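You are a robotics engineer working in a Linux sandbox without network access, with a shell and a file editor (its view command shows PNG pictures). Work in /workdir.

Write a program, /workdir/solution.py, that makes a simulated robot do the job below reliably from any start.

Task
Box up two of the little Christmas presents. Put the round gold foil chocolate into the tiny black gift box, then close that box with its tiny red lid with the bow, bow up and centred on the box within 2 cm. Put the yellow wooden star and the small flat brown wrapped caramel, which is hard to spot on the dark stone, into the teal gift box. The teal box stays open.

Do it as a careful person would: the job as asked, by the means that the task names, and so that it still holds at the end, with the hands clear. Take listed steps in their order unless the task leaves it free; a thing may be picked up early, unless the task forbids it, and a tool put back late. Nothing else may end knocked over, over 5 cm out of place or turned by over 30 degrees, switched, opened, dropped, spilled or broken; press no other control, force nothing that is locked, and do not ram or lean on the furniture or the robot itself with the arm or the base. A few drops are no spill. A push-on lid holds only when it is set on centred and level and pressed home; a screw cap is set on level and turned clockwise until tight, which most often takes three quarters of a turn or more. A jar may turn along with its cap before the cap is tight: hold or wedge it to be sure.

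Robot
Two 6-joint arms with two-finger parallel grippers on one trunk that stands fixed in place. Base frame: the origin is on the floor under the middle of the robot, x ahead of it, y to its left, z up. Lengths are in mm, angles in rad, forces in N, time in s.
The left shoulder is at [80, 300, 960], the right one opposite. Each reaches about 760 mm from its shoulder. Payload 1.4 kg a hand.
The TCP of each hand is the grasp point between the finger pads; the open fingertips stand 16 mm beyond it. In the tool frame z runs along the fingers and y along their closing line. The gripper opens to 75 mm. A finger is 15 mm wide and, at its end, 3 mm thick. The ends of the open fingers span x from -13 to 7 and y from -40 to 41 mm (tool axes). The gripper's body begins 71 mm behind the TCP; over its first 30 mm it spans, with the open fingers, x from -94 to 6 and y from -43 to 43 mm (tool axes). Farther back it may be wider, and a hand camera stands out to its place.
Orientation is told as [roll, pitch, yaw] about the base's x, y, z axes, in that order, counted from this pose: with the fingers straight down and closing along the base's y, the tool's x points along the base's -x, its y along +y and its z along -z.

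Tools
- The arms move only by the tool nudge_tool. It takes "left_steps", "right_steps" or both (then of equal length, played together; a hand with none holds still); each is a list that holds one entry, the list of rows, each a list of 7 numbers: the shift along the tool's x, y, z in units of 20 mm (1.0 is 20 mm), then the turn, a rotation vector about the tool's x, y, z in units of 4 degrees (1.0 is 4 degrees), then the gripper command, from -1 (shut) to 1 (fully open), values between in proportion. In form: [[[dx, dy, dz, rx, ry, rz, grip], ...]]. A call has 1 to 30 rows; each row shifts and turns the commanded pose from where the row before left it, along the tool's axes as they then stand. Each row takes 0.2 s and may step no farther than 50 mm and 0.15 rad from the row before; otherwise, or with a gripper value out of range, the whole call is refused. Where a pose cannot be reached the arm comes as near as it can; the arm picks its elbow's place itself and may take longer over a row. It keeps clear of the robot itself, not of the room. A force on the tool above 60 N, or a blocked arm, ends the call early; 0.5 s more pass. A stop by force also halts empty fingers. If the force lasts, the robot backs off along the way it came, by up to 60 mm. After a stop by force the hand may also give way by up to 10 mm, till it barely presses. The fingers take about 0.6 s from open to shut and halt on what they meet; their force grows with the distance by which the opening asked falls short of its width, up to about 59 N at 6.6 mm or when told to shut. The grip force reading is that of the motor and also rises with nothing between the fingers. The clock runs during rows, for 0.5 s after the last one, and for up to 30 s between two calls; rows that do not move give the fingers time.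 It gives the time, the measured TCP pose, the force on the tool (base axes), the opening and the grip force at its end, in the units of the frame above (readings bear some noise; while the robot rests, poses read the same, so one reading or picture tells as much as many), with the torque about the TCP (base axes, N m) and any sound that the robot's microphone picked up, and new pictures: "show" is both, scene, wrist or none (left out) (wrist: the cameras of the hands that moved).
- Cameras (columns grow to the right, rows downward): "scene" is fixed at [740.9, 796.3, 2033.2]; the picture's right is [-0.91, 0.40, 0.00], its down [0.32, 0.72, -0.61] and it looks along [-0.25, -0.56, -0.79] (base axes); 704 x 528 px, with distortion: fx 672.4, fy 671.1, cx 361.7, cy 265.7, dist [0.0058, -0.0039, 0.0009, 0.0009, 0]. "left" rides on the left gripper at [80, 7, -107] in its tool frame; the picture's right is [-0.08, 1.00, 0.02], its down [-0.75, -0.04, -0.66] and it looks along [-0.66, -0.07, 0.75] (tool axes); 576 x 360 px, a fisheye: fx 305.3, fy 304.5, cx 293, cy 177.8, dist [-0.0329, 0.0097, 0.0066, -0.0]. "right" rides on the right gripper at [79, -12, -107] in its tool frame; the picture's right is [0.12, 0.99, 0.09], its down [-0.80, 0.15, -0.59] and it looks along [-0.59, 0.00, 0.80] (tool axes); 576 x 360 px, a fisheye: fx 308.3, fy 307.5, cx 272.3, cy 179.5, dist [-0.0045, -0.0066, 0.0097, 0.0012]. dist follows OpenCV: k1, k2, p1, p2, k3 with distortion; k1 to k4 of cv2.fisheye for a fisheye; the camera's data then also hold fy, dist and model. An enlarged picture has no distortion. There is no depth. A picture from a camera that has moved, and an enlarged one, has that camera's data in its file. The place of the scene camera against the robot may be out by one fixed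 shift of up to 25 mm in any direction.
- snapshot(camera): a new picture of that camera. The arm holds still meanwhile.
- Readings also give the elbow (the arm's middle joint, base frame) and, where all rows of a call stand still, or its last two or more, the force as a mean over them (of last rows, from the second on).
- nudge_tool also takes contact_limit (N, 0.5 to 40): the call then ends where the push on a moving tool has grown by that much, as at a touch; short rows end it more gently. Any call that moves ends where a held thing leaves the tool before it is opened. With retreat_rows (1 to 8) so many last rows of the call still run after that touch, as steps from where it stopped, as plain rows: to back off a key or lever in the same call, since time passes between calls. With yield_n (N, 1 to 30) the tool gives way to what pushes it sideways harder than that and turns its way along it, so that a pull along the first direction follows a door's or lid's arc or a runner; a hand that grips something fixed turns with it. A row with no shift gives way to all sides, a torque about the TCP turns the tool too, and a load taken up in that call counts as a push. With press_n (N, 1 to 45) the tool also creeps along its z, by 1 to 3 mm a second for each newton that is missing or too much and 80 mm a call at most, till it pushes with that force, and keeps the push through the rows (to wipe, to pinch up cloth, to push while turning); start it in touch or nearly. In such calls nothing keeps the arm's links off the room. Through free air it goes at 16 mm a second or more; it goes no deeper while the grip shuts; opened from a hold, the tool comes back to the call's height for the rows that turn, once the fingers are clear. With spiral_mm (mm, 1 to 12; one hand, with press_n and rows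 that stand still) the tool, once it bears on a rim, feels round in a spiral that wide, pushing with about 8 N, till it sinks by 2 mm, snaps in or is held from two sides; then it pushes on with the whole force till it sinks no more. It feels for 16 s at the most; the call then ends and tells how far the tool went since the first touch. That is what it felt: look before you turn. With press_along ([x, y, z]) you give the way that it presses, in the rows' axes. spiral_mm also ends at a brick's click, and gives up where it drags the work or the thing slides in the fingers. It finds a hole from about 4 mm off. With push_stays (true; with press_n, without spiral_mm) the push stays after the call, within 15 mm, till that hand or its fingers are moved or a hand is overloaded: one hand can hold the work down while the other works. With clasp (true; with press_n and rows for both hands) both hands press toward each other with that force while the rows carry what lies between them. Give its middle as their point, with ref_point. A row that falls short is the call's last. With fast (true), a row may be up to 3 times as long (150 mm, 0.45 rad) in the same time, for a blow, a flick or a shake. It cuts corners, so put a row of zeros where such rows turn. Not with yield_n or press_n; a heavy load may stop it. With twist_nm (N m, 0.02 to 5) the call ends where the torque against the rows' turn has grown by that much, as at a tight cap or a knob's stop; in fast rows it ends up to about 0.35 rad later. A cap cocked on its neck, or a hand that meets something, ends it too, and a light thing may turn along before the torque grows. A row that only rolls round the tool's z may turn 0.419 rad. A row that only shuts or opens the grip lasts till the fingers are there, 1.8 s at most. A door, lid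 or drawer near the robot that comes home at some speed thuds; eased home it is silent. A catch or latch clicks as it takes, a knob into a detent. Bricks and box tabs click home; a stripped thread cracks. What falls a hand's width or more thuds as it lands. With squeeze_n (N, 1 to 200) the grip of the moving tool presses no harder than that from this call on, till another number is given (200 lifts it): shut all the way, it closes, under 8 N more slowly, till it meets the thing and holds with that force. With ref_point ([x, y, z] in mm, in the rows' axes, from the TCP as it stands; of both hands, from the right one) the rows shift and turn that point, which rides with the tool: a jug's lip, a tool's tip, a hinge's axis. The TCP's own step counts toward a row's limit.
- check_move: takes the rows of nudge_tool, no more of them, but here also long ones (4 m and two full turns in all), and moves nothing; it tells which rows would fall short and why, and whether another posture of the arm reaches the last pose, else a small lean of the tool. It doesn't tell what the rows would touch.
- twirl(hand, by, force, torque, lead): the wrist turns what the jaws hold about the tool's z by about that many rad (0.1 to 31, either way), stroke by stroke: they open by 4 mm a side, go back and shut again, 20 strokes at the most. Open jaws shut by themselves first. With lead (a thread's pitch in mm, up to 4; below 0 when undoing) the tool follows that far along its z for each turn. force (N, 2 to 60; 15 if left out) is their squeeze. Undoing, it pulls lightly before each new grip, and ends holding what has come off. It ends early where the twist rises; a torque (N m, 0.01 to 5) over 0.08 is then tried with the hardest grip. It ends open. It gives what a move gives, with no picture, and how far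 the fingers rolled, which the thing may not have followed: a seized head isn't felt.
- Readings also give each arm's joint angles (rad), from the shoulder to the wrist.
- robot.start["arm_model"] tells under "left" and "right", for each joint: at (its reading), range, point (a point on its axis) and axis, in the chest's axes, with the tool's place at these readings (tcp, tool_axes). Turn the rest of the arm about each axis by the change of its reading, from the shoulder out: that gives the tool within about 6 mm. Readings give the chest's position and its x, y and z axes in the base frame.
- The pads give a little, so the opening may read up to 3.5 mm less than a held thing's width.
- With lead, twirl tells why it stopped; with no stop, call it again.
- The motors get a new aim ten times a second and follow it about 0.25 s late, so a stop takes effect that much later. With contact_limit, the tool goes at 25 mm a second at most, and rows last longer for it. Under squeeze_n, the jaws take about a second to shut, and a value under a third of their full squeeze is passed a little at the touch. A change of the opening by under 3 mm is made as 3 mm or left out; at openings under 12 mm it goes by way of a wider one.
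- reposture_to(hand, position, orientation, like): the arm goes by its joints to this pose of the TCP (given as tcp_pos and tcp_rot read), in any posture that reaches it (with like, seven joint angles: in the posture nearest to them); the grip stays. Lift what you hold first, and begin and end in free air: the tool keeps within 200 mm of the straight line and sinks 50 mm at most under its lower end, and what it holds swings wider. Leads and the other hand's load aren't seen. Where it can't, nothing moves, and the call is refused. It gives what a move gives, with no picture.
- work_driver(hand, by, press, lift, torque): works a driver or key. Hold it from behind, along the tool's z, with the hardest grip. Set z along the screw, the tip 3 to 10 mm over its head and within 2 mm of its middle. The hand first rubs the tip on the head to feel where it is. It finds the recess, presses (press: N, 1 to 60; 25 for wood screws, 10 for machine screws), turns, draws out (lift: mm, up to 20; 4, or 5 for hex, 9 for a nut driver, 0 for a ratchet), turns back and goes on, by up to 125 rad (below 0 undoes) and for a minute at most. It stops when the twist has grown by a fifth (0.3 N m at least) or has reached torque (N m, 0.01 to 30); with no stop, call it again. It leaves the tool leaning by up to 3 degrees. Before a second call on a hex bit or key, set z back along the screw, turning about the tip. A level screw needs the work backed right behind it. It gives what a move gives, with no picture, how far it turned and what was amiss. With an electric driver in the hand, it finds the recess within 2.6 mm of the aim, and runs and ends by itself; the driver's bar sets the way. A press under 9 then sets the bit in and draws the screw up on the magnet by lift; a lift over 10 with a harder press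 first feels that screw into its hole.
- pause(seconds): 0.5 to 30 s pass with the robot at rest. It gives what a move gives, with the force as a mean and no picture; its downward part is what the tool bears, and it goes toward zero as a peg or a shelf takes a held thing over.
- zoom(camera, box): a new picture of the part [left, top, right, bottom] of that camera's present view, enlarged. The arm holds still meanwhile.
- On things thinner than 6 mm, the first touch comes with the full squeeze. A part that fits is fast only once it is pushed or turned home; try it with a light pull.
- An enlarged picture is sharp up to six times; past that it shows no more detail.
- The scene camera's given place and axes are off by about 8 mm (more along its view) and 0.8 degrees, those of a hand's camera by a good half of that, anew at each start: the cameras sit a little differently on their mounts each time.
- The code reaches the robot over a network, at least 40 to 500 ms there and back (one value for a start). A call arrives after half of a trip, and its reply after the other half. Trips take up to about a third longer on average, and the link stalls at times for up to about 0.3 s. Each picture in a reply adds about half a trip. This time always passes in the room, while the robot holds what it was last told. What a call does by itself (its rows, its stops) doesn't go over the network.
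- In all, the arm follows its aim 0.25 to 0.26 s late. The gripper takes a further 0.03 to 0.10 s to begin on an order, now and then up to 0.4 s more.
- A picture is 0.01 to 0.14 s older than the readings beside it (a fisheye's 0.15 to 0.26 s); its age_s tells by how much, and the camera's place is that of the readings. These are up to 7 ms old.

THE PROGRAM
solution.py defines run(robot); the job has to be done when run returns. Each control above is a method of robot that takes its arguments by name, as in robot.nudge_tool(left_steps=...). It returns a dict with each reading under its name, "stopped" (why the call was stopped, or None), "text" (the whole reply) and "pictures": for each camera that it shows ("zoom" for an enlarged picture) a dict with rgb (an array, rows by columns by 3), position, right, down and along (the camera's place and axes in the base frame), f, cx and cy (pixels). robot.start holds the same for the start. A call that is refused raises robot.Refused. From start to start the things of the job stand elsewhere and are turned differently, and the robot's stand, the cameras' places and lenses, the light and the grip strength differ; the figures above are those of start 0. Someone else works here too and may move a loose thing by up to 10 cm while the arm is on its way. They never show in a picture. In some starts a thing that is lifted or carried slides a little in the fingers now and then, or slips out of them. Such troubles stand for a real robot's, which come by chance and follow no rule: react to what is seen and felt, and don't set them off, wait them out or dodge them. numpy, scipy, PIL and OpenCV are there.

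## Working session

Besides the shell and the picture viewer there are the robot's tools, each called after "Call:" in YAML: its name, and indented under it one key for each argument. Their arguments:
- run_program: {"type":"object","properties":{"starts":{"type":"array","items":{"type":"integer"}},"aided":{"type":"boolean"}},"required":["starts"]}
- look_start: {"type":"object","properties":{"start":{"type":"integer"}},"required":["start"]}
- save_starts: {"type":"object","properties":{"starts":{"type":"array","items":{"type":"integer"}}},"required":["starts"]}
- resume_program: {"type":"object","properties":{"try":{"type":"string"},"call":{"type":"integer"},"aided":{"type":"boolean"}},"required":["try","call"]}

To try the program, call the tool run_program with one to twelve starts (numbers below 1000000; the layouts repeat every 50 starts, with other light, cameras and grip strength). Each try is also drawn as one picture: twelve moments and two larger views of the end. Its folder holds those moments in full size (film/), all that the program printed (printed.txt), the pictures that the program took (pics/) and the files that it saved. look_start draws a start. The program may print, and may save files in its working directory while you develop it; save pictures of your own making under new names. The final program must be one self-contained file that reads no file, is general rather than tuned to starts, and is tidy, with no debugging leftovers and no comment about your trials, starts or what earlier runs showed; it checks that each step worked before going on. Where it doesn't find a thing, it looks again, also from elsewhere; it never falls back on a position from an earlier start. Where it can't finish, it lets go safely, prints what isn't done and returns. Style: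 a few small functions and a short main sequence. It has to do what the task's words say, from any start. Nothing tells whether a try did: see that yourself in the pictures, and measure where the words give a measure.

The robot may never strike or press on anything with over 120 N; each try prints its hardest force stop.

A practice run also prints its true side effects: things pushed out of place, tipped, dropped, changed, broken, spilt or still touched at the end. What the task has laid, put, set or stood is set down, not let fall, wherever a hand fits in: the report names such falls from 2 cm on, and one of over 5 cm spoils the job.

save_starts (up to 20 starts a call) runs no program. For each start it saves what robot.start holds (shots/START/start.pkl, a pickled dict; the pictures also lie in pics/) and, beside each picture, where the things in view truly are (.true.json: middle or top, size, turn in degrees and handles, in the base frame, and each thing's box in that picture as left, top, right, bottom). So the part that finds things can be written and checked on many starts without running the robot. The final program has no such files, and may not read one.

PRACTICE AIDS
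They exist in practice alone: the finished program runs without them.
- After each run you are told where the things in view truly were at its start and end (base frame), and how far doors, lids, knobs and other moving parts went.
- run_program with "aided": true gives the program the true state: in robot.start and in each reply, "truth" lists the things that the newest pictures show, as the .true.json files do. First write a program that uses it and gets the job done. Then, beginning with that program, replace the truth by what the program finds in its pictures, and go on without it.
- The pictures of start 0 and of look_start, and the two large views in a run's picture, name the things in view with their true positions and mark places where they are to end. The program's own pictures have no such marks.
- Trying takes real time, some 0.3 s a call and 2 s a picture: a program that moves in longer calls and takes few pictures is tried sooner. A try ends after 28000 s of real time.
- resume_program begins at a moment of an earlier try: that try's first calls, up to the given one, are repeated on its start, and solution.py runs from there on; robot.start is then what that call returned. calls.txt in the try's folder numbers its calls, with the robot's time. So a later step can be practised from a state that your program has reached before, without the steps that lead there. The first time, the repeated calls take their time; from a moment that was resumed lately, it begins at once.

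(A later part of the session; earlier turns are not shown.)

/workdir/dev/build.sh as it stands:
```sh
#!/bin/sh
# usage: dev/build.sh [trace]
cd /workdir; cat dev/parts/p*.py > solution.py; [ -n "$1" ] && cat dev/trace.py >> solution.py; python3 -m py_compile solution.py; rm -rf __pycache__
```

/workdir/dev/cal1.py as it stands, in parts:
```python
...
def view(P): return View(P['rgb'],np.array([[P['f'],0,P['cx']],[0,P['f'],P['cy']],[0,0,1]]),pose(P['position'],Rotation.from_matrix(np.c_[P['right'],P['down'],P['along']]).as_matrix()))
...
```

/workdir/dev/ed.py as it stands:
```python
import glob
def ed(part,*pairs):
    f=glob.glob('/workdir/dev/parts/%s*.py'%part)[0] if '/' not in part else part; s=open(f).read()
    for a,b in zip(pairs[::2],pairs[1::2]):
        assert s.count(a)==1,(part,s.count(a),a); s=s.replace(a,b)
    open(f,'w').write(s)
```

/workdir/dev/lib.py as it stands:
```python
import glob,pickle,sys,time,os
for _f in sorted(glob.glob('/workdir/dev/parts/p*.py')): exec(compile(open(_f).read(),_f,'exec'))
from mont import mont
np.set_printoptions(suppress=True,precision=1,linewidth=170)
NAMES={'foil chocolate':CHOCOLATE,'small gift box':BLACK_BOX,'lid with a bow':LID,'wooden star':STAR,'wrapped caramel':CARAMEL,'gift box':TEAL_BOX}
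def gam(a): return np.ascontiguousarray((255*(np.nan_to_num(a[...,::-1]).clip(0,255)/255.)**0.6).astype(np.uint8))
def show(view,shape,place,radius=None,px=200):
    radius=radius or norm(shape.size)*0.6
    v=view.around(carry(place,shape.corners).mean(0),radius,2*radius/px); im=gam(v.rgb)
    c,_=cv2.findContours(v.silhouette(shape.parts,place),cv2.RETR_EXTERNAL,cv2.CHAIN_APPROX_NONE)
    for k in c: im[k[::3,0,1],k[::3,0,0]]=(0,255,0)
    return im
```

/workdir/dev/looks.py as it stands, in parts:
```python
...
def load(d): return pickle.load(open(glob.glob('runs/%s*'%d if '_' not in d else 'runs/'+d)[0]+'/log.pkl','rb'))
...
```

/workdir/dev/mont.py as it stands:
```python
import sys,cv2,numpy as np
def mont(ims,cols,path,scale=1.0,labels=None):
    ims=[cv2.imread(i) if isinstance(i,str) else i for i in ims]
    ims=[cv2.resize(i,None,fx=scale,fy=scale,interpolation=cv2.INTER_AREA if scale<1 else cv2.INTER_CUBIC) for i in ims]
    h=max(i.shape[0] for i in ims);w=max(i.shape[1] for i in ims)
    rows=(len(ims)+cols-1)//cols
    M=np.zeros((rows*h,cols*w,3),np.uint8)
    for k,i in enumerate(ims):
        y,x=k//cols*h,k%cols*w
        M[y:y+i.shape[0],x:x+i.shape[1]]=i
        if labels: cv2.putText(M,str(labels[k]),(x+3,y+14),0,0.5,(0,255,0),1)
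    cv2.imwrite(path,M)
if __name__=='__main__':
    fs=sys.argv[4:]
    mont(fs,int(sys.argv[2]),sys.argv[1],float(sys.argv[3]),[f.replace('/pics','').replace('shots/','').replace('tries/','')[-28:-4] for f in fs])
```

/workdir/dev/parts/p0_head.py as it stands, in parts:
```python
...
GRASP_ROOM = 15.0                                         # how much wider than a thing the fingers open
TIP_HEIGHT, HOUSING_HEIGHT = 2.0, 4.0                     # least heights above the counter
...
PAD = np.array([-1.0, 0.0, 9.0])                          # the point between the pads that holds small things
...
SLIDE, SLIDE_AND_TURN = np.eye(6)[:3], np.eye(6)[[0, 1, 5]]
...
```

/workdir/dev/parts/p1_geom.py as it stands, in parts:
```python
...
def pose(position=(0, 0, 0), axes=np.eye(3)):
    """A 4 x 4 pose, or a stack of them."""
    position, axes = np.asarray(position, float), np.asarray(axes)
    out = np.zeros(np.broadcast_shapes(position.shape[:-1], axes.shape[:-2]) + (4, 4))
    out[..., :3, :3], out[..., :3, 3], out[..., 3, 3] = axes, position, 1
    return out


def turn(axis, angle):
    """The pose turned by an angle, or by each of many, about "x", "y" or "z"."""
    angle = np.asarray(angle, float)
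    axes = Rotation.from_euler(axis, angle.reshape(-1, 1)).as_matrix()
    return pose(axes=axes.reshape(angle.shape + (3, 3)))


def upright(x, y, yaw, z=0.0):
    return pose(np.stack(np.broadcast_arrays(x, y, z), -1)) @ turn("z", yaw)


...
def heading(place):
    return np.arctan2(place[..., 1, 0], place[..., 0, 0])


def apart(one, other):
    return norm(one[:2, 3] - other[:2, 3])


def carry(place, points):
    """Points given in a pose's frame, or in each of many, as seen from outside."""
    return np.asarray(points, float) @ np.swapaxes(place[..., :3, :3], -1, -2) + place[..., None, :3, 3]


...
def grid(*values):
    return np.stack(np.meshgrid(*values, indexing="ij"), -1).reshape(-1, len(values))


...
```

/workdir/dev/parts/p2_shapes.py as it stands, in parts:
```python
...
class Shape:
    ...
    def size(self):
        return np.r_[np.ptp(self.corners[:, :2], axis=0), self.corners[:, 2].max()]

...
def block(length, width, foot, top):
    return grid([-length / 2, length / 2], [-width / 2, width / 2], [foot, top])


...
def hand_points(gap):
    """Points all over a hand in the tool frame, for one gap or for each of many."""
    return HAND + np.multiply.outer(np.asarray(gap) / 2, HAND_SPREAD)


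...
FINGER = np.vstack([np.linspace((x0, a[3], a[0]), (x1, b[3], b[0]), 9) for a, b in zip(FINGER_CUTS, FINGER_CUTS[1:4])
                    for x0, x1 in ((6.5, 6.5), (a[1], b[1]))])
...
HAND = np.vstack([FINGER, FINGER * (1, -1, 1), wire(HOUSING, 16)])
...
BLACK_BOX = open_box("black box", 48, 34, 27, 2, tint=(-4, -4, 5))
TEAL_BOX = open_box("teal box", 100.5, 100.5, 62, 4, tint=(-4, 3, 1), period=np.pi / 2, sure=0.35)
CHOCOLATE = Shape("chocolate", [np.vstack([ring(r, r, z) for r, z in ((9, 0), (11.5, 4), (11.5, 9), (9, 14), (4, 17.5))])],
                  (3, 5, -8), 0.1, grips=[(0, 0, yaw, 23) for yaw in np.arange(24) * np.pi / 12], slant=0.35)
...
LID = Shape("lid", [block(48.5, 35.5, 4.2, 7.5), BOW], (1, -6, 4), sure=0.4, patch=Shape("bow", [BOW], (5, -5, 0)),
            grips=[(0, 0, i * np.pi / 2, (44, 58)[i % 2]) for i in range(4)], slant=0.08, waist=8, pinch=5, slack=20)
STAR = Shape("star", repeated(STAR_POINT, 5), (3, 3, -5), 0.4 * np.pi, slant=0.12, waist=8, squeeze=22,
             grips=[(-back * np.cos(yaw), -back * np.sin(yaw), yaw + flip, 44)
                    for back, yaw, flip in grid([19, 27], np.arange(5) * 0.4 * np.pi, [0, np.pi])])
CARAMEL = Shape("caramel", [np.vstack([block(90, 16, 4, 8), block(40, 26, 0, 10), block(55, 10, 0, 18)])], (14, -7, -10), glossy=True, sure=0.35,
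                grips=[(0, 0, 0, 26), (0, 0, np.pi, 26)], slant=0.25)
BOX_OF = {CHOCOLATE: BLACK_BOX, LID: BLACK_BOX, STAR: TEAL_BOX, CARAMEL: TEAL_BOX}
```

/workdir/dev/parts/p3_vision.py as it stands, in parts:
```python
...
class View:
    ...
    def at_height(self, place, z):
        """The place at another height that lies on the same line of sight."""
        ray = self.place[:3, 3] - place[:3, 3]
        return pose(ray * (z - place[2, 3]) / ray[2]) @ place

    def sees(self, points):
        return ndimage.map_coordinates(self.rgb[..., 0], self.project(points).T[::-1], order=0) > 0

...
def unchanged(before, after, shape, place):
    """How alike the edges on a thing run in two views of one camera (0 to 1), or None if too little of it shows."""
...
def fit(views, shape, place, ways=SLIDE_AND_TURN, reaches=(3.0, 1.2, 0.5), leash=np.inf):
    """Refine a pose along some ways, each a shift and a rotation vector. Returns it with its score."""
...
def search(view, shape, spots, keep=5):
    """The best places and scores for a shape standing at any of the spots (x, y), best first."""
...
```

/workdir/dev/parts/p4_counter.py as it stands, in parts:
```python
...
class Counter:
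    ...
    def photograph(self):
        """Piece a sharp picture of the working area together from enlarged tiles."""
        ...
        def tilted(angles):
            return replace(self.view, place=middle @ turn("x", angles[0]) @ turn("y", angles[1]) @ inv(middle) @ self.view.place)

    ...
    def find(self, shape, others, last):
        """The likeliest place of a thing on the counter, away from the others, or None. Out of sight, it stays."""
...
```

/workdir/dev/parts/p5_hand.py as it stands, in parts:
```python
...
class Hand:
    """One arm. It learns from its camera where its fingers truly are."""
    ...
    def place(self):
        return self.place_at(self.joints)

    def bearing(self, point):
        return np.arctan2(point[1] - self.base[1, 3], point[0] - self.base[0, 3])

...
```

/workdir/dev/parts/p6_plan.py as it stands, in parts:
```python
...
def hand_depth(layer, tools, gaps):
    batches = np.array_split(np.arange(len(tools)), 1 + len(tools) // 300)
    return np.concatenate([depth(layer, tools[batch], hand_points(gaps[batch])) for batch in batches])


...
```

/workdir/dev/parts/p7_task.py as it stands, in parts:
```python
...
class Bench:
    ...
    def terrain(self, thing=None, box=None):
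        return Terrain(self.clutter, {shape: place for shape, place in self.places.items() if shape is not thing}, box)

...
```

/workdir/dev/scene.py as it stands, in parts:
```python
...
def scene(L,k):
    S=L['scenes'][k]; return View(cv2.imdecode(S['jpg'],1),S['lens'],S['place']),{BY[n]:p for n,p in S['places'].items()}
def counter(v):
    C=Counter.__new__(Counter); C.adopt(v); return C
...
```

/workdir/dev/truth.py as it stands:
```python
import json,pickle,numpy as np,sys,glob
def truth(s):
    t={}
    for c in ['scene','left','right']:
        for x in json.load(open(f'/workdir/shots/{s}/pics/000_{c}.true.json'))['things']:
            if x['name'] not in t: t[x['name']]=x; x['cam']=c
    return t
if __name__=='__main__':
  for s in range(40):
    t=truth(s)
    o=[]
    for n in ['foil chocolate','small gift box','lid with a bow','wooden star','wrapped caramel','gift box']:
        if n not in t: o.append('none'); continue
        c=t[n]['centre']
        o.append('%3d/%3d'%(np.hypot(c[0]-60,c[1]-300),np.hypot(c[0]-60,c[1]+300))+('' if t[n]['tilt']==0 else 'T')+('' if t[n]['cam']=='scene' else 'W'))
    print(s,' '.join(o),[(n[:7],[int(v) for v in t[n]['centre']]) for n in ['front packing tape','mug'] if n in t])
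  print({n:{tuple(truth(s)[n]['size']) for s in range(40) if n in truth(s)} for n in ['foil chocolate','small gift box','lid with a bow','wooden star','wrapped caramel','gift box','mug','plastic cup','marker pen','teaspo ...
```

```bash
cd /workdir && python - <<'E'
import sys; sys.path.insert(0,'dev')
from ed import ed
ed('p0','TIP_HEIGHT, HOUSING_HEIGHT = 2.0, 4.0                     # least heights above the counter','TIP_HEIGHT = 2.0                                          # least height of a hand above the counter')
ed('p2','block(34, 60, -16, 16))]','block(37, 62, -17.5, 17.5))]',
 'waist: float = 4.0 ','waist: float = 8.0 ', 'slant=0.35)','slant=0.12)','slant=0.08, waist=8,','slant=0.08, waist=9,','slant=0.12, waist=8,','slant=0.1, waist=9,',
 '''grips=[(-back * np.cos(yaw), -back * np.sin(yaw), yaw + flip, 44)
                    for back, yaw, flip in grid([19, 27], np.arange(5) * 0.4 * np.pi, [0, np.pi])])''',
 '''grips=[(-28 * np.cos(yaw), -28 * np.sin(yaw), yaw + flip, 44) for yaw, flip in grid(np.arange(5) * 0.4 * np.pi, [0, np.pi])])''','slant=0.25)','slant=0.12)')
ed('p6','''    heights = carry(tools, hand_points(widths + GRASP_ROOM))[..., 2]
    tips = heights[:, HAND[:, 2] > PAD[2]].min(1)
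    lifts = np.maximum(TIP_HEIGHT - tips, HOUSING_HEIGHT - heights[:, HAND[:, 2] < 0].min(1))
    tools[:, 2, 3] += lifts
    fine = tips + lifts < thing.waist
''','''    tools[:, 2, 3] += TIP_HEIGHT - carry(tools, hand_points(widths + GRASP_ROOM))[..., 2].min(1)
    fine = carry(tools, FINGER)[..., 2].min(1) < thing.waist
''')
ed('p4','''    def find(self, shape, others, last):
        """The likeliest place of a thing on the counter, away from the others, or None. Out of sight, it stays."""
''','''    def find(self, shape, others, last=None, earlier=None):
        """The likeliest place of a thing on the counter, away from the others, or None.

        Out of sight, it stays at its last place. What an earlier view already shows elsewhere is another thing.
        """
''','''        again = [] if last is None else [fit([view], shape, view.at_height(last, 0))]
        if again and view.sees(carry(last, shape.skin)).mean() < 0.8:
            return again[0][0] if again[0][1] > shape.sure else view.at_height(last, 0)
        seen = [found for found in search(view, shape, spots, 7) + again if found[1] > shape.sure]
        return max(seen, key=merit)[0] if seen else None
''','''        if last is not None and view.sees(carry(last, shape.skin)).mean() < 0.8:
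            return fit([view], shape, view.at_height(last, 0), SLIDE[:2], leash=20)[0]
        seen = search(view, shape, spots, 7)
        if last is not None:
            seen = [found for found in seen if earlier is None or (unchanged(earlier, view, shape, found[0]) or 0) < 0.6]
            seen.append(fit([view], shape, view.at_height(last, 0)))
        seen = [found for found in seen if found[1] > shape.sure]
        return max(seen, key=merit)[0] if seen else None
''')
ed('p7','SLIDE, (6.0, 3.0, 1.2))','SLIDE, (3.0, 1.2), leash=20)','''            self.places[target] = fit([overhead, view], target, self.places[target])[0]
''','''            ways = SLIDE[:2] if target is CHOCOLATE else SLIDE_AND_TURN
            self.places[target] = fit([overhead, view], target, self.places[target], ways, leash=20)[0]
''','''        self.counter.photograph()
        last, self.places = self.places, {}
''','''        earlier, last, self.places = self.counter.view, self.places, {}
        self.counter.photograph()
''','self.places | self.decoys, last.get(shape))','self.places | self.decoys, last.get(shape), earlier if shape in self.colours else None)','find(BOX_OF[thing], {}, None)','find(BOX_OF[thing], {})')
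E
cat dev/plan1.py; sed -n '/caramel/,$p' runs/023_start9/printed.txt | tail -12 | cut -c1-250
```

```text
import sys; sys.path.insert(0,'dev')
from lib import *
from truth import truth
class Fake: pass
def desc(g):
    return 'lean%3d sl%3d'%(np.degrees(np.arctan2(-g[2,0],-g[2,2])),np.degrees(np.arcsin(g[2,1])))
for s in map(int,sys.argv[1:]):
    T=truth(s); R=Fake(); R.start=pickle.load(open(f'shots/{s}/start.pkl','rb')); H=[Hand(R,n) for n in ('left','right')]
    places={sh:upright(*T[n]['centre'][:2],np.radians(T[n]['yaw']+(75 if sh is CARAMEL else 90 if sh is STAR else 0))) for n,sh in NAMES.items()}
    C=Fake(); C.bare=np.zeros((1320,630),np.uint8); C.bare[:,int(min(p[0,3] for p in places.values())-40-280):]=1
    cl=np.zeros((1320,630),np.float32)
    if 'front packing tape' in T: c=T['front packing tape']['centre']; cl[:int(c[1]+660+115),int(c[0]-280):]=170
    if 'mug' in T: c=T['mug']['centre']; cv2.circle(cl,(int(c[0]-280),int(c[1]+660)),50,100,-1)
    terr=lambda thing,box=None:Terrain(cl,{k:v for k,v in places.items() if k is not thing},box)
    o='%2d'%s; t0=time.time()
    for thing,box in ((CHOCOLATE,BLACK_BOX),(LID,BLACK_BOX),(STAR,TEAL_BOX),(CARAMEL,TEAL_BOX)):
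        o+=' | '
        try:
            for i in range(3):
                h,g,w,st=plan_move(H,C,terr,thing,box,places)
                if st is None: break
                o+=h.name[0]+'(%s)>'%desc(g); places[thing]=st
            t=terr(thing,box); S=seats_for(h,t,thing,box,places[box]); c,tl=seat_costs(h,t,thing,S,g[None],np.array([w])); k=c.argmin()
            o+='%s %s f%2d c%.1f'%(h.name[0],desc(g),(tl[k,0]@inv(g)-S[0][k])[2,3]+S[1][k],c.min()); places[thing]=upright(*S[0][k][:2,3],heading(S[0][k]),2)
        except Setback as e: o+='NONE'
    print(o,'%.0fs'%(time.time()-t0),flush=True)
    confirm teal box 0.844 wrist 0.75
#223 touch_down . left [565.8 201.8 41.0 y147 t35]
#231 release . left 5 82.9
    grip 34.0 -> gap 33.9 force 0.0 [568.7 201.2 41.7 y147 t35]
#235 take_stock .
    search teal box (([570.4 199.4 0.0 y13 t0] 0.661) ([567.9 210.3 0.0 y13 t0] 0.331))
      area [ 0.4 -1.2] 0
    search lid (([473.3 -184.4 0.0 y70 t0] 0.622) ([473.2 -184.2 0.0 y68 t0] 0.621))
      area [ 0.3 -0.4] 1587
  stock teal box[570.2 198.9 0.0 y13 t0] star[570.9 199.1 0.0 y14 t0] lid*[488.3 -162.3 27.0 y67 t0] black box[492.4 -162.0 0.0 y67 t0] chocolate*[486.3 -163.6 0.0 y-30 t0] caramel*[571.8 198.9 0.0 y-32 t0]
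Not done: the star is not in the teal box.
                                                                                                                                                                                                                                                          
```

```bash
cd /workdir && python - <<'E'
import sys; sys.path.insert(0,'dev')
from ed import ed
ed('p4','''        seen = search(view, shape, spots, 7)
        if last is not None:
            seen = [found for found in seen if earlier is None or (unchanged(earlier, view, shape, found[0]) or 0) < 0.6]
''','''        seen = search(view, shape, spots, 7)
        if earlier:
            seen = [found for found in seen if (unchanged(earlier, view, shape, found[0]) or 0) < 0.55]
        if last is not None:
''')
ed('p7','''            place = self.counter.find(shape, self.places | self.decoys, last.get(shape), earlier if shape in self.colours else None)
''','''            tracked, boxed = shape in self.colours and shape in last, shape in self.packed - {LID}
            place = self.counter.find(shape, self.places | self.decoys, None if boxed else last.get(shape), tracked and earlier)
''')
E
nproc; seq 0 39 | OMP_NUM_THREADS=1 xargs -P 8 -n 5 python dev/plan1.py | sort -n | sed 's/lean//g; s/ sl  0//g; s/  */ /g'
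```

```text
2
 0 | r 20 f13 c3.8 | l( 27)>r 20 f 0 c0.0 | r( 27)>l 27 sl 5 f10 c2.2 | l 35 f 4 c1.1 41s
 1 | r 52 f11 c3.4 | r( 45)>r 40 f 0 c0.0 | l 27 sl 5 f17 c9.5 | l 40 f20 c5.8 22s
 2 | r 20 f10 c3.3 | r 27 f 0 c0.0 | l 40 sl 5 f19 c4.9 | l 45 f 6 c1.5 28s
 3 | r 27 f11 c3.4 | r 20 f 0 c0.0 | l 9 f15 c2.1 | l 35 f 4 c0.5 33s
 4 | r 20 f13 c1.8 | r 35 f 0 c0.0 | l 27 sl 5 f10 c2.2 | l 40 f 9 c1.2 24s
 5 | r 52 f19 c6.2 | NONE | r( 50 sl 11)>l 35 sl 5 f20 c7.8 | l 27 f17 c5.9 24s
 6 | r 27 f11 c3.4 | l 40 f 0 c0.1 | r( 27)>l 35 sl 5 f16 c3.6 | l 52 f13 c1.7 41s
 7 | r 40 f13 c3.6 | r 40 f 0 c0.0 | l 40 f17 c3.7 | l 20 f14 c4.6 22s
 8 | r 27 f11 c1.6 | l( 40)>r 20 f 0 c0.0 | r( 27)>l 27 f 9 c1.8 | l 20 f 0 c0.0 49s
 9 | r 27 f11 c3.4 | r 40 f 0 c0.0 | l 40 sl 5 f14 c2.5 | l 35 f 4 c0.5 16s
10 | r 40 f15 c2.4 | r 52 sl 4 f 0 c0.4 | l 35 f17 c3.2 | r( 50)>l 35 f 4 c0.5 30s
11 | r 45 f13 c3.7 | r 50 f 0 c0.0 | l 27 sl -5 f 9 c1.9 | l 27 sl -6 f 2 c0.4 26s
12 | r 20 f10 c3.4 | r 27 f 0 c0.1 | l 27 sl 5 f11 c2.2 | l 35 f 4 c0.5 30s
13 | r 52 f15 c3.9 | r 52 sl -4 f 0 c2.0 | l 35 sl 5 f20 c8.8 | r( 40)>l 35 sl -6 f18 c7.0 21s
14 | r 52 f13 c1.8 | NONE | l 27 f15 c2.7 | r( 40)>l 40 f 9 c1.2 26s
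15 | r 35 f15 c3.9 | r 40 f 0 c0.0 | l 27 f13 c2.4 | l 35 f 4 c0.5 26s
16 | r 40 f13 c3.6 | l( 27)>r 27 f 0 c0.0 | r( 20)>l 35 sl 5 f15 c2.6 | l 40 f 9 c1.2 38s
17 | r 40 f13 c3.6 | l( 20)>r 20 f 0 c0.1 | l 27 sl 5 f11 c2.1 | l 27 f 0 c0.0 30s
18 | l 40 f13 c3.6 | l 40 sl 9 f 0 c0.0 | r( 50)>l 40 sl 11 f26 c11.6 | l 27 sl -6 f14 c6.6 28s
19 | r 35 f15 c3.9 | l( 27)>r 27 f 0 c0.0 | r( 52 sl -5)>l 35 sl 5 f21 c8.0 | r( 35)>l 40 f20 c6.4 28s
20 | r 40 f15 c2.1 | r 50 f 0 c0.0 | l 27 f15 c2.6 | l 40 sl -6 f10 c1.3 29s
21 | r 40 f15 c4.0 | l( 20)>r 52 f 0 c0.1 | r 40 sl -5 f18 c4.1 | r 45 f11 c1.5 31s
22 | r 27 f11 c1.4 | r 35 f 0 c0.1 | l( 40)>l 27 sl 5 f39 c25.3 | l 40 sl -6 f29 c18.8 26s
23 | r 52 f13 c3.7 | l( 27)>r 52 sl -4 f 0 c0.0 | r( 40)>l 40 sl 5 f15 c2.7 | r( 50 sl-13)>l 52 f13 c2.1 36s
24 | r 27 f11 c3.4 | r 20 f 0 c0.0 | l 9 f12 c1.6 | r 45 sl -6 f15 c2.2 29s
25 | r 40 f13 c3.6 | r 20 f 0 c0.0 | l 20 f 8 c2.0 | l 20 sl -6 f 0 c0.0 31s
26 | r 52 f11 c3.4 | l( 45)>r( 40)>r 52 f 0 c0.3 | NONE | l 52 f29 c10.4 23s
27 | r 35 f12 c1.5 | r 35 f 0 c0.0 | l 35 sl 5 f15 c2.7 | l 40 sl-13 f17 c3.5 21s
28 | r 45 f13 c3.8 | l( 40)>r 50 f 0 c0.0 | r( 50)>l 40 f21 c5.9 | l 40 sl 6 f15 c2.8 28s
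29 | r 27 f11 c3.4 | r 27 f 0 c0.0 | l 20 sl 5 f 9 c1.9 | l 27 f 0 c0.0 30s
30 | NONE | r 45 f 0 c0.0 | l 52 sl -5 f31 c16.1 | l 35 f20 c8.3 18s
31 | r( 35)>l 35 f12 c3.5 | r( 45)>l 40 f 0 c0.0 | r( 35)>l 50 f28 c11.3 | l 27 sl -6 f15 c5.3 36s
32 | r 35 f12 c1.5 | r 20 f 0 c0.0 | l 27 f 9 c1.8 | l 27 sl -6 f 2 c0.4 32s
33 | l 20 sl 6 f13 c1.7 | r( 27)>l 20 f 0 c0.0 | r( 20)>l 20 sl 5 f 9 c1.8 | r( 35)>l 27 f 0 c0.0 48s
34 | r 52 f13 c3.7 | r 52 sl 4 f 0 c1.8 | l 27 sl -5 f12 c2.3 | l 27 f 0 c0.0 18s
35 | r 35 f12 c3.5 | r 45 f 0 c0.0 | l 35 sl 5 f20 c7.6 | l 40 f19 c4.8 23s
36 | r 40 f15 c2.0 | l 27 f 0 c0.0 | r( 20)>l 50 sl 5 f18 c3.3 | NONE 46s
37 | r 35 f12 c3.5 | r 20 f 0 c0.0 | l 35 f16 c2.8 | l 40 sl 6 f10 c1.3 29s
38 | r 9 f10 c3.3 | r 35 f 0 c0.0 | l 9 f 9 c1.2 | l 35 f 4 c0.5 37s
39 | l 52 f13 c1.7 | r( 35)>l 40 f 0 c0.0 | r( 27)>l 40 sl -5 f17 c3.5 | r( 35)>l 40 f 9 c1.5 20s
```

```bash
cd /workdir && cat > dev/plan2.py <<'E'
import sys; sys.path.insert(0,'dev')
from lib import *
from truth import truth
class Fake: pass
def setup(s):
    T=truth(s); R=Fake(); R.start=pickle.load(open(f'shots/{s}/start.pkl','rb')); H=[Hand(R,n) for n in ('left','right')]
    places={sh:upright(*T[n]['centre'][:2],np.radians(T[n]['yaw']+(75 if sh is CARAMEL else 90 if sh is STAR else 0))) for n,sh in NAMES.items()}
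    return T,H,places
if __name__=='__main__':
  rows=[]
  for s in range(40):
    T,H,P=setup(s)
    for sh,p in P.items():
        r=[apart(p,h.base) for h in H]; h=H[np.argmin(r)]; per=np.pi/2 if sh in(LID,BLACK_BOX) else sh.period
        rows.append((sh.name,min(r),s,np.degrees((heading(p)-h.bearing(p[:3,3])+per/2)%per-per/2)))
  for sh in P: print(sh.name,' '.join('%d:r%.0f/%.0f'%(s,r,y) for n,r,s,y in sorted([x for x in rows if x[0]==sh.name],key=lambda x:-x[1])[:9]))
  print([x for x in rows if x[2] in(36,14)])
E
python dev/plan2.py | sed 's/np.float64//g' | cut -c1-900
```

```text
chocolate 30:r706/-0 1:r654/0 5:r642/-2 11:r618/-1 26:r615/1 7:r602/1 18:r592/-3 25:r586/1 36:r581/-2
black box 5:r656/-27 26:r638/-26 13:r637/36 28:r618/-24 23:r611/43 34:r599/20 1:r592/1 30:r582/-39 10:r565/29
lid 14:r650/10 11:r629/-28 35:r624/-9 1:r607/-25 31:r604/-18 7:r597/-8 28:r595/-3 27:r574/-25 15:r569/30
star 26:r690/6 19:r663/-36 22:r638/14 2:r618/30 18:r589/-3 28:r588/-26 9:r581/27 32:r515/29 34:r510/25
caramel 24:r619/54 23:r618/54 35:r608/1 22:r594/39 2:r593/-31 10:r568/56 19:r565/12 36:r559/-66 28:r554/-67
teal box 22:r722/15 30:r692/-10 13:r684/18 31:r679/2 5:r671/17 19:r671/36 35:r667/44 1:r662/30 18:r659/-27
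[('chocolate', (537.0335185069922), 14, (-0.10427368564237718)), ('black box', (513.3439392843749), 14, (2.4773687288288873)), ('lid', (650.1730538864249), 14, (9.678024340463017)), ('star', (498.0250997690779), 14, (-31.57523950199964)), ('caramel', (551.837838499681), 14, (-86.80752021303773)), ('teal box', (572.5451947226525), 14, (-16.604450746004904)), ('chocolate', (581.188437600061), 36, (-1.9817244549590294)), ('black box', (517.8233289453074), 36, (37.058326704571236)), ('lid', (409.0990100208017), 36, (18.580200394075526)), ('star', (430.04185842775814), 36, (-29.799424113317542)), ('caramel', (559.456879482235), 36, (-66.49190102823155)), ('teal box', (458.21501503115326), 36, (36.63594069829344))]
```

```bash
cd /workdir && python - <<'E'
import sys; sys.path.insert(0,'dev')
from ed import ed
ed('p2','* np.pi / 12], slant=0.12)','* np.pi / 12], slant=0.19, waist=8.5)','slant=0.08, waist=9,','slant=0.06, waist=9,','slant=0.1, waist=9,','slant=0.07, waist=9,','np.pi, 26)], slant=0.12)','np.pi, 26)], slant=0.16)')
ed('p6','[0, -1, 1, -2, 2])','range(-3, 4))','''    tools[:, 2, 3] += TIP_HEIGHT - carry(tools, hand_points(widths + GRASP_ROOM))[..., 2].min(1)
''','''    tools[:, 2, 3] += TIP_HEIGHT / (1 + abs(slant)) - carry(tools, hand_points(widths))[..., 2].min(1)
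''','carry(tools, FINGER)','carry(tools, FINGER * (1, 0, 1))','np.where(hand_depth(terrain.tight, tools[able], gaps) > 0,','np.where(hand_depth(terrain.tight, tools[able], gaps) > 4,',
'''    if thing is LID:
        return box_place @ upright(0, 0, [0, np.pi], box.size[2]), np.zeros(2), np.zeros(2)
    shifts = [0, -7, 7] if box is TEAL_BOX else [0]
    x, y, yaw, tilt = grid(shifts, shifts, np.arange(24) * np.pi / 12, [0, -0.25, 0.25, 0.5, 0.75]).T
    outward, middle = turn("z", hand.bearing(box_place[:3, 3])), thing.size[2] / 2
    seats = (pose(carry(box_place, np.c_[x, y, 0 * x])) @ outward @ turn("y", -tilt) @ inv(outward)
             @ turn("z", heading(box_place) + yaw) @ pose((0, 0, -middle)))
''','''    def tilted(x, y, z, yaw, tilt):
        outward = hand.bearing(box_place[:3, 3]) - heading(box_place)
        return box_place @ upright(x, y, outward, z) @ turn("y", -tilt) @ turn("z", yaw - outward)
    if thing is LID:
        yaw, tilt = grid([0, np.pi], [0, 0.1, 0.2, 0.3]).T
        return tilted(0, 0, box.size[2] + 18 * tilt, yaw, tilt), 0 * tilt, 25 * tilt
    shifts = [0, -7, 7] if box is TEAL_BOX else [0]
    x, y, yaw, tilt = grid(shifts, shifts, np.arange(24) * np.pi / 12, [0, -0.25, 0.25, 0.5, 0.75]).T
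    seats = tilted(x, y, 0, yaw, tilt) @ pose((0, 0, -thing.size[2] / 2))
''')
E
echo 5 14 26 30 36 22 13 23 | OMP_NUM_THREADS=1 xargs -P 2 -n 4 python dev/plan1.py | sort -n | sed 's/lean//g; s/ sl  0//g; s/  */ /g'; python - <<'E'
import sys; sys.path.insert(0,'/workdir/dev')
from plan2 import *
for s in (14,26,36,30):
    T,H,P=setup(s); print(s,{k[:9]:np.int32(v['centre'][:2]).tolist() for k,v in T.items()})
mont([cv2.resize(gam(cv2.imread(glob.glob('shots/%d/pics/*scene.png'%s)[0])[...,::-1]),(528,396)) for s in (14,26,30)],3,'view/a.png')
E
```

```text
 5 | r 50 sl-10 f16 c4.4 | l( 45)>r 50 f 0 c3.1 | r( 27)>r( 45)>l 35 f23 c9.2 | l 27 f17 c5.9 9s
13 | r 52 f15 c3.9 | r 50 f 0 c2.5 | l 35 sl 4 f21 c9.9 | r( 45)>l 35 f21 c8.5 6s
14 | r 52 f13 c1.8 | NONE | l 27 f15 c2.7 | r( 40)>l 40 f 9 c1.2 7s
22 | r 27 f11 c1.4 | r 35 f 0 c0.1 | l( 40)>l 27 sl 4 f39 c27.7 | l 40 sl -9 f35 c19.6 7s
23 | r 52 f13 c3.7 | l( 27)>r 52 sl -3 f 0 c0.1 | r( 40)>l 40 sl 4 f19 c4.8 | r( 50 sl -9)>l 52 f13 c2.1 10s
26 | r 52 f11 c3.4 | l 52 sl -3 f 0 c8.3 | NONE | l 52 f29 c10.4 5s
30 | NONE | r 45 f 0 c0.0 | l 40 f38 c19.3 | l 35 f20 c8.3 5s
36 | r 40 f15 c2.0 | l 27 f 0 c0.0 | r( 20)>l 52 sl 4 f18 c3.4 | l 20 sl 18 f 8 c1.0 14s
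14 {'foil choc': [579, -162], 'small gif': [571, -349], 'lid with ': [710, -285], 'wooden st': [558, 305], 'gift box': [612, 148], 'wrapped c': [527, 6], 'front pac': [767, -348], 'mug': [792, 329], 'marker pe': [825, -150]}
26 {'foil choc': [652, -132], 'small gif': [654, -66], 'lid with ': [547, 390], 'wooden st': [748, -356], 'gift box': [684, 154], 'wrapped c': [559, 178], 'mug': [786, 406], 'box lid': [699, -621]}
36 {'foil choc': [592, -66], 'small gif': [489, 10], 'lid with ': [461, 381], 'wooden st': [490, -294], 'gift box': [516, 255], 'wrapped c': [584, 104], 'box lid': [464, -587], 'front pac': [635, -286], 'mug': [694, 391], 'teaspoon': [751, 188], 'marker pe': [705, -92]}
30 {'foil choc': [705, -12], 'small gif': [642, -321], 'lid with ': [525, -286], 'wooden st': [546, 302], 'gift box': [719, 89], 'wrapped c': [564, 142], 'front pac': [777, -356], 'mug': [807, 292]}
```

View /workdir/view/a.png

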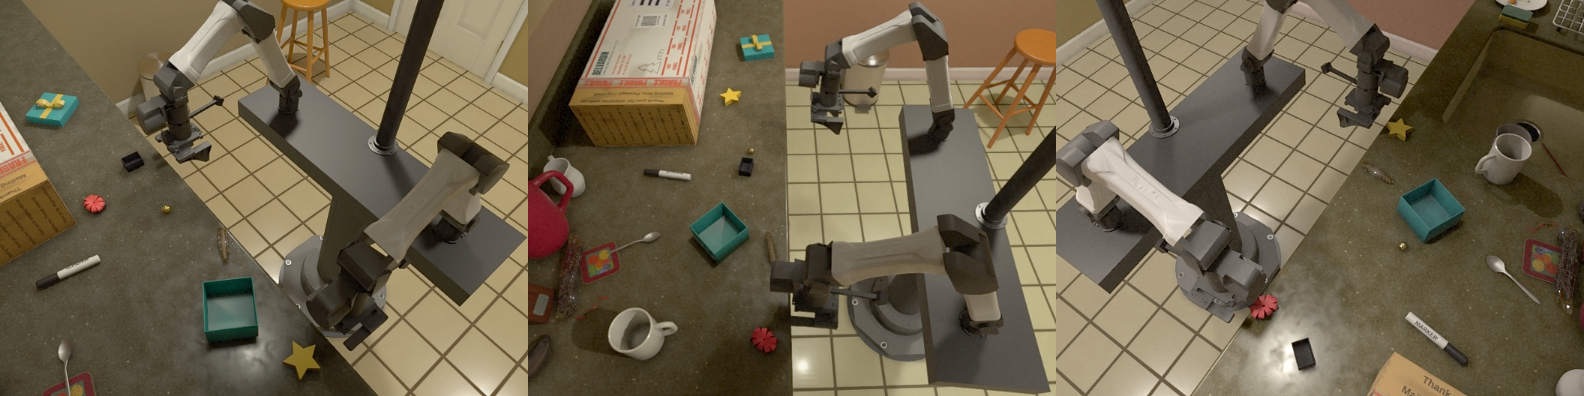

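```bash
cd /workdir
dev/build.sh t
```

```text
(no output)
```

Call:
run_program:
  starts: [5,10,13,16,18,19,22,31]
  aided: true

```text
start 5: the program ran to its end; ended at 425 s after 316 calls; force stops 0; side effects: caramel bar was dropped, not set down; wrapped caramel was let fall 9 cm into its place; picture: runs/024_start5/film.png
truly, at the start (base frame, mm): foil chocolate middle [685.0, -152.0, 921.0], turned -40.0 degrees; small gift box middle [713.0, -365.0, 926.0], turned -33.0 degrees; lid with a bow middle [507.0, 252.0, 922.0], turned -118.0 degrees; wooden star middle [559.0, -246.0, 921.0], turned 46.0 degrees; gift box middle [713.0, 144.0, 944.0], turned 4.0 degrees; wrapped caramel middle [518.0, 8.0, 922.0], turned -142.0 degrees; front packing tape middle [773.0, -361.0, 998.0], turned -85.0 degrees; marker pen middle [814.0, -159.0, 921.0], turned -95.0 degrees; top kitchen chest drawer middle [759.0, -64.0, 781.0], slid to 0.0 (shut 0.0, open 585.0)
truly, at the end (base frame, mm): foil chocolate middle [722.0, -365.0, 925.0], turned -36.0 degrees; small gift box middle [717.0, -362.0, 926.0], turned -44.0 degrees; lid with a bow middle [717.0, -362.0, 947.0], turned -44.0 degrees; wooden star middle [707.0, 135.0, 925.0], turned 75.0 degrees; gift box middle [713.0, 144.0, 944.0], turned 3.0 degrees; wrapped caramel middle [712.0, 137.0, 942.0], turned -60.0 degrees
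truly, parts that move: top kitchen chest drawer slides from 0 (shut) to 585 (open) mm: 0 at the start, 0 to 0 on the way, 0 at the end; second kitchen chest drawer slides from 0 (shut) to 585 (open) mm: 0 at the start, 0 to 0 on the way, 0 at the end
                                                                                                                                                                                                                                                                                                                                                                                                                                                                                                                                                                                                                                                                                                                                                                                                                                                                                                                                                                                                                                                                                                                                                                                                                                                                                                                                                                                                                                                                                                                                                                                                                                                                                                                                                                                                                                                                                                                                                                                                                                                                                                                                                                                                                                    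                                                                                                                                                                                                                                                                #264 the caramel is not where it was; #302 the caramel has left the fingers;  real 563 s cpu 70

start 10: the program ran to its end; ended at 333 s after 262 calls; force stops 0; side effects: none; picture: runs/024_start10/film.png
truly, at the start (base frame, mm): foil chocolate middle [496.0, 6.0, 920.0], turned 29.0 degrees; small gift box middle [625.0, -299.0, 925.0], turned -151.0 degrees; lid with a bow middle [593.0, -217.0, 921.0], turned -66.0 degrees; wooden star middle [507.0, 322.0, 919.0], turned 68.0 degrees; gift box middle [566.0, 180.0, 942.0], turned -145.0 degrees; wrapped caramel middle [569.0, -49.0, 921.0], turned -173.0 degrees; mug middle [756.0, 273.0, 960.0], turned -107.0 degrees; front packing tape middle [720.0, -318.0, 996.0], turned -91.0 degrees
truly, at the end (base frame, mm): foil chocolate middle [622.0, -297.0, 924.0], turned -80.0 degrees; small gift box middle [623.0, -299.0, 925.0], turned -138.0 degrees; lid with a bow middle [624.0, -299.0, 946.0], turned -138.0 degrees; wooden star middle [556.0, 177.0, 923.0], turned 88.0 degrees; gift box middle [566.0, 180.0, 942.0], turned -144.0 degrees; wrapped caramel middle [564.0, 186.0, 941.0], turned 146.0 degrees
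truly, parts that move: top kitchen chest drawer slides from 0 (shut) to 585 (open) mm: 0 at the start, 0 to 0 on the way, 0 at the end; second kitchen chest drawer slides from 0 (shut) to 585 (open) mm: 0 at the start, 0 to 0 on the way, 0 at the end
                                                                                                                                                                                                                                                                                                                                                                                                                                                                                                                                                                                                                                                                                                                                                                                                                                                                                                                                                                                                                                                                                                                                                                                                                                                                                                                                                                                                                                                                                                                                                                                                                                                                                                                                                                                                                                                                                                                                                                                                                                                                                                                                                                                                                                    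                                                                                                                                                                                                                                                                                                     #59 the chocolate has left the fingers;  real 458 s cpu 60

start 13: the program ran to its end; ended at 565 s after 410 calls; force stops 0; side effects: none; picture: runs/024_start13/film.png
truly, at the start (base frame, mm): foil chocolate middle [555.0, -206.0, 919.0], turned 67.0 degrees; small gift box middle [657.0, -79.0, 923.0], turned -124.0 degrees; lid with a bow middle [519.0, -402.0, 920.0], turned 146.0 degrees; wooden star middle [547.0, 307.0, 918.0], turned -6.0 degrees; gift box middle [702.0, 64.0, 941.0], turned -2.0 degrees; wrapped caramel middle [533.0, -57.0, 919.0], turned -19.0 degrees; front packing tape middle [739.0, -322.0, 995.0], turned -90.0 degrees; box lid middle [539.0, -692.0, 931.0], turned -95.0 degrees; marker pen middle [798.0, -124.0, 919.0], turned -100.0 degrees
truly, at the end (base frame, mm): foil chocolate middle [660.0, -79.0, 923.0], turned 49.0 degrees; small gift box middle [659.0, -78.0, 923.0], turned -122.0 degrees; lid with a bow middle [660.0, -76.0, 944.0], turned -122.0 degrees; wooden star middle [708.0, 78.0, 922.0], turned -83.0 degrees; gift box middle [702.0, 73.0, 941.0], turned 0.0 degrees; wrapped caramel middle [509.0, 137.0, 919.0], turned 5.0 degrees; box lid middle [539.0, -692.0, 931.0], turned -95.0 degrees
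truly, parts that move: top kitchen chest drawer slides from 0 (shut) to 585 (open) mm: 0 at the start, 0 to 0 on the way, 0 at the end; second kitchen chest drawer slides from 0 (shut) to 585 (open) mm: 0 at the start, 0 to 0 on the way, 0 at the end
                                                                                                                                                                                                                                                                                                                                                                                                                                                                                                                                                                                                                                                                                                                                                                                                                                                                                                                                                                                                                                                                                                                                                                                                                                                                                                                                                                                                                                                                                                                                                                                                                                                                                                                                                                                                                                                                                                                                                                                                                                                                                                                                                                                                                                    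                                                    #231 the fingers do not feel the caramel; #232 the left arm stopped: out of reach; #262 the caramel has left the fingers; #296 the caramel has left the fingers; #330 the caramel has left the fingers; #364 the caramel has left the fingers; #396 the fingers do not feel the caramel;  real 645 s cpu 83

start 16: the program ran to its end; ended at 391 s after 308 calls; force stops 0; side effects: none; picture: runs/024_start16/film.png
truly, at the start (base frame, mm): foil chocolate middle [617.0, -149.0, 927.0], turned -132.0 degrees; small gift box middle [546.0, -246.0, 932.0], turned 140.0 degrees; lid with a bow middle [495.0, 305.0, 928.0], turned 43.0 degrees; wooden star middle [452.0, -309.0, 927.0], turned 68.0 degrees; gift box middle [633.0, 166.0, 950.0], turned 23.0 degrees; wrapped caramel middle [465.0, 84.0, 928.0], turned 142.0 degrees; front packing tape middle [643.0, -311.0, 1004.0], turned -97.0 degrees; marker pen middle [723.0, -121.0, 927.0], turned -107.0 degrees
truly, at the end (base frame, mm): foil chocolate middle [546.0, -246.0, 931.0], turned -85.0 degrees; small gift box middle [546.0, -246.0, 932.0], turned 140.0 degrees; lid with a bow middle [547.0, -247.0, 953.0], turned -40.0 degrees; wooden star middle [629.0, 162.0, 931.0], turned 154.0 degrees; gift box middle [633.0, 166.0, 950.0], turned 24.0 degrees; wrapped caramel middle [641.0, 167.0, 948.0], turned 80.0 degrees; box lid middle [500.0, -665.0, 940.0], turned -71.0 degrees
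truly, parts that move: top kitchen chest drawer slides from 0 (shut) to 585 (open) mm: 0 at the start, 0 to 0 on the way, 0 at the end; second kitchen chest drawer slides from 0 (shut) to 585 (open) mm: 0 at the start, 0 to 0 on the way, 0 at the end
                                                                                                                                                                                                                                                                                                                                                                                                                                                                                                                                                                                                                                                                                                                                                                                                                                                                                                                                                                                                                                                                                                                                                                                                                                                                                                                                                                                                                                                                                                                                                                                                                                                                                                                                                                                                                                                                                                                                                                                                                                                                                                                                                                                                                                    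                                                                                                                                                                                                                                                                                                                                              real 537 s cpu 64

start 18: the program ran to its end; ended at 383 s after 304 calls; force stops 0; side effects: wooden star was let fall 4 cm into its place; picture: runs/024_start18/film.png
truly, at the start (base frame, mm): foil chocolate middle [616.0, 96.0, 923.0], turned -103.0 degrees; small gift box middle [524.0, -42.0, 928.0], turned 74.0 degrees; lid with a bow middle [536.0, 260.0, 924.0], turned 177.0 degrees; wooden star middle [648.0, -329.0, 923.0], turned -24.0 degrees; gift box middle [718.0, 260.0, 946.0], turned 150.0 degrees; wrapped caramel middle [516.0, 91.0, 924.0], turned 157.0 degrees; box lid middle [632.0, -557.0, 936.0], turned -147.0 degrees; front packing tape middle [763.0, -233.0, 1000.0], turned -88.0 degrees; mug middle [784.0, 373.0, 964.0], turned -88.0 degrees; teaspoon middle [846.0, 205.0, 920.0], turned -154.0 degrees
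truly, at the end (base frame, mm): foil chocolate middle [524.0, -44.0, 927.0], turned -59.0 degrees; small gift box middle [526.0, -43.0, 928.0], turned 74.0 degrees; lid with a bow middle [525.0, -42.0, 949.0], turned -106.0 degrees; wooden star middle [724.0, 264.0, 927.0], turned -42.0 degrees; gift box middle [718.0, 260.0, 946.0], turned 150.0 degrees; wrapped caramel middle [720.0, 260.0, 944.0], turned 87.0 degrees
truly, parts that move: top kitchen chest drawer slides from 0 (shut) to 585 (open) mm: 0 at the start, 0 to 0 on the way, 0 at the end; second kitchen chest drawer slides from 0 (shut) to 585 (open) mm: 0 at the start, 0 to 0 on the way, 0 at the end
                                                                                                                                                                                                                                                                                                                                                                                                                                                                                                                                                                                                                                                                                                                                                                                                                                                                                                                                                                                                                                                                                                                                                                                                                                                                                                                                                                                                                                                                                                                                                                                                                                                                                                                                                                                        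                                                                                                                                                                                                                                                                                                                                                                                                                                                                                                                                                                                                                                                                                                                                                                                          real 517 s cpu 67

start 19: the program ran to its end; ended at 891 s after 622 calls; force stops 0; side effects: none; picture: runs/024_start19/film.png
truly, at the start (base frame, mm): foil chocolate middle [498.0, -40.0, 920.0], turned -50.0 degrees; small gift box middle [546.0, -321.0, 925.0], turned 10.0 degrees; lid with a bow middle [486.0, 253.0, 921.0], turned 121.0 degrees; wooden star middle [722.0, -270.0, 919.0], turned -51.0 degrees; gift box middle [696.0, 87.0, 942.0], turned -73.0 degrees; wrapped caramel middle [563.0, -42.0, 921.0], turned 144.0 degrees; front packing tape middle [775.0, -345.0, 996.0], turned -84.0 degrees; mug middle [706.0, 284.0, 960.0], turned -87.0 degrees; marker pen middle [812.0, -142.0, 920.0], turned -94.0 degrees
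truly, at the end (base frame, mm): foil chocolate middle [549.0, -326.0, 924.0], turned -159.0 degrees; small gift box middle [548.0, -325.0, 925.0], turned 15.0 degrees; lid with a bow middle [553.0, -324.0, 946.0], turned 15.0 degrees; wooden star middle [705.0, 87.0, 923.0], turned 2.0 degrees; gift box middle [696.0, 87.0, 942.0], turned -73.0 degrees; wrapped caramel middle [699.0, 81.0, 941.0], turned 99.0 degrees
truly, parts that move: top kitchen chest drawer slides from 0 (shut) to 585 (open) mm: 0 at the start, 0 to 0 on the way, 0 at the end; second kitchen chest drawer slides from 0 (shut) to 585 (open) mm: 0 at the start, 0 to 0 on the way, 0 at the end
                                                                                                                                                                                                                                                                                                                                                                                                                                                                                                                                                                                                                                                                                                                                                                                                                                                                                                                                                                                                                                                                                                                                                                                                                                                                                                                                                                                                                                                                                                                                                                                                                                                                                                                                                                                           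                                                                                                                                                                                                                                                                                                                                                                                                                          #56 the fingers do not feel the chocolate; #87 the fingers do not feel the chocolate; #252 the black box is not where it was; #302 the right hand does not line up; #334 the lid has left the fingers; #363 the lid has left the fingers; #396 the lid has left the fingers; #448 the star is not where it was; #527 the fingers do not feel the caramel;  real 1081 s cpu 148

start 22: the program ran to its end; ended at 383 s after 302 calls; force stops 0; side effects: wooden star was let fall 2 cm into its place; picture: runs/024_start22/film.png
truly, at the start (base frame, mm): foil chocolate middle [562.0, -88.0, 911.0], turned -82.0 degrees; small gift box middle [506.0, -119.0, 915.0], turned 87.0 degrees; lid with a bow middle [590.0, -250.0, 912.0], turned 21.0 degrees; wooden star middle [696.0, 254.0, 910.0], turned -8.0 degrees; gift box middle [759.0, 118.0, 933.0], turned 90.0 degrees; wrapped caramel middle [603.0, 59.0, 911.0], turned 120.0 degrees; box lid middle [553.0, -626.0, 923.0], turned -61.0 degrees; front packing tape middle [748.0, -252.0, 987.0], turned -97.0 degrees
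truly, at the end (base frame, mm): foil chocolate middle [508.0, -118.0, 915.0], turned -90.0 degrees; small gift box middle [508.0, -118.0, 915.0], turned 88.0 degrees; lid with a bow middle [505.0, -116.0, 939.0], turned 88.0 degrees; wooden star middle [754.0, 113.0, 914.0], turned 71.0 degrees; gift box middle [758.0, 113.0, 933.0], turned 94.0 degrees; wrapped caramel middle [754.0, 115.0, 931.0], turned 52.0 degrees; box lid middle [553.0, -626.0, 923.0], turned -61.0 degrees
truly, parts that move: top kitchen chest drawer slides from 0 (shut) to 585 (open) mm: 0 at the start, 0 to 0 on the way, 0 at the end; second kitchen chest drawer slides from 0 (shut) to 585 (open) mm: 0 at the start, 0 to 0 on the way, 0 at the end
                                                                                                                                                                                                                                                                                                                                                                                                                                                                                                                                                                                                                                                                                                                                                                                                                                                                                                                                                                                                                                                                                                                                                                                                                                                                                                                                                                                                                                                                                                                                                                                                                                                                                                                            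                                                                                                                                                                                                                                                                                                                                                                                                                                                                                                                                                                                                                                                                                                                                                                                                                                                      real 512 s cpu 65

start 31: the program ran to its end; ended at 520 s after 346 calls; force stops 0; side effects: wooden star was let fall 2 cm into its place; picture: runs/024_start31/film.png
truly, at the start (base frame, mm): foil chocolate middle [578.0, -151.0, 921.0], turned -42.0 degrees; small gift box middle [545.0, 237.0, 925.0], turned -103.0 degrees; lid with a bow middle [662.0, -354.0, 922.0], turned 67.0 degrees; wooden star middle [544.0, -368.0, 920.0], turned -113.0 degrees; gift box middle [707.0, 93.0, 943.0], turned 74.0 degrees; wrapped caramel middle [538.0, 61.0, 921.0], turned -33.0 degrees; front packing tape middle [724.0, -380.0, 997.0], turned -94.0 degrees; mug middle [766.0, 280.0, 961.0], turned -151.0 degrees; marker pen middle [795.0, -186.0, 921.0], turned -104.0 degrees; top kitchen chest drawer middle [755.0, -84.0, 780.0], slid to 0.0 (shut 0.0, open 585.0)
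truly, at the end (base frame, mm): foil chocolate middle [546.0, 237.0, 925.0], turned -19.0 degrees; small gift box middle [545.0, 238.0, 925.0], turned -103.0 degrees; lid with a bow middle [545.0, 237.0, 949.0], turned 75.0 degrees; wooden star middle [710.0, 84.0, 924.0], turned -151.0 degrees; gift box middle [707.0, 93.0, 943.0], turned 74.0 degrees; wrapped caramel middle [703.0, 83.0, 941.0], turned -117.0 degrees
truly, parts that move: top kitchen chest drawer slides from 0 (shut) to 585 (open) mm: 0 at the start, 0 to 0 on the way, 0 at the end; second kitchen chest drawer slides from 0 (shut) to 585 (open) mm: 0 at the start, 0 to 0 on the way, 0 at the end
                                                                                                                                                                                                                                                                                                                                                                                                                                                                                                                                                                                                                                                                                                                                                                                                                                                                                                                                                                                                                                                                                                                                                                                                                                                                                                                                                                                                                                                                                                                                                                                                                                                                                                                                                                                         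                                                                                                                                                                                                                                                                                                                                                                                                                                                                                                                                                                                                                                                                                                                                                                                         real 632 s cpu 85
```

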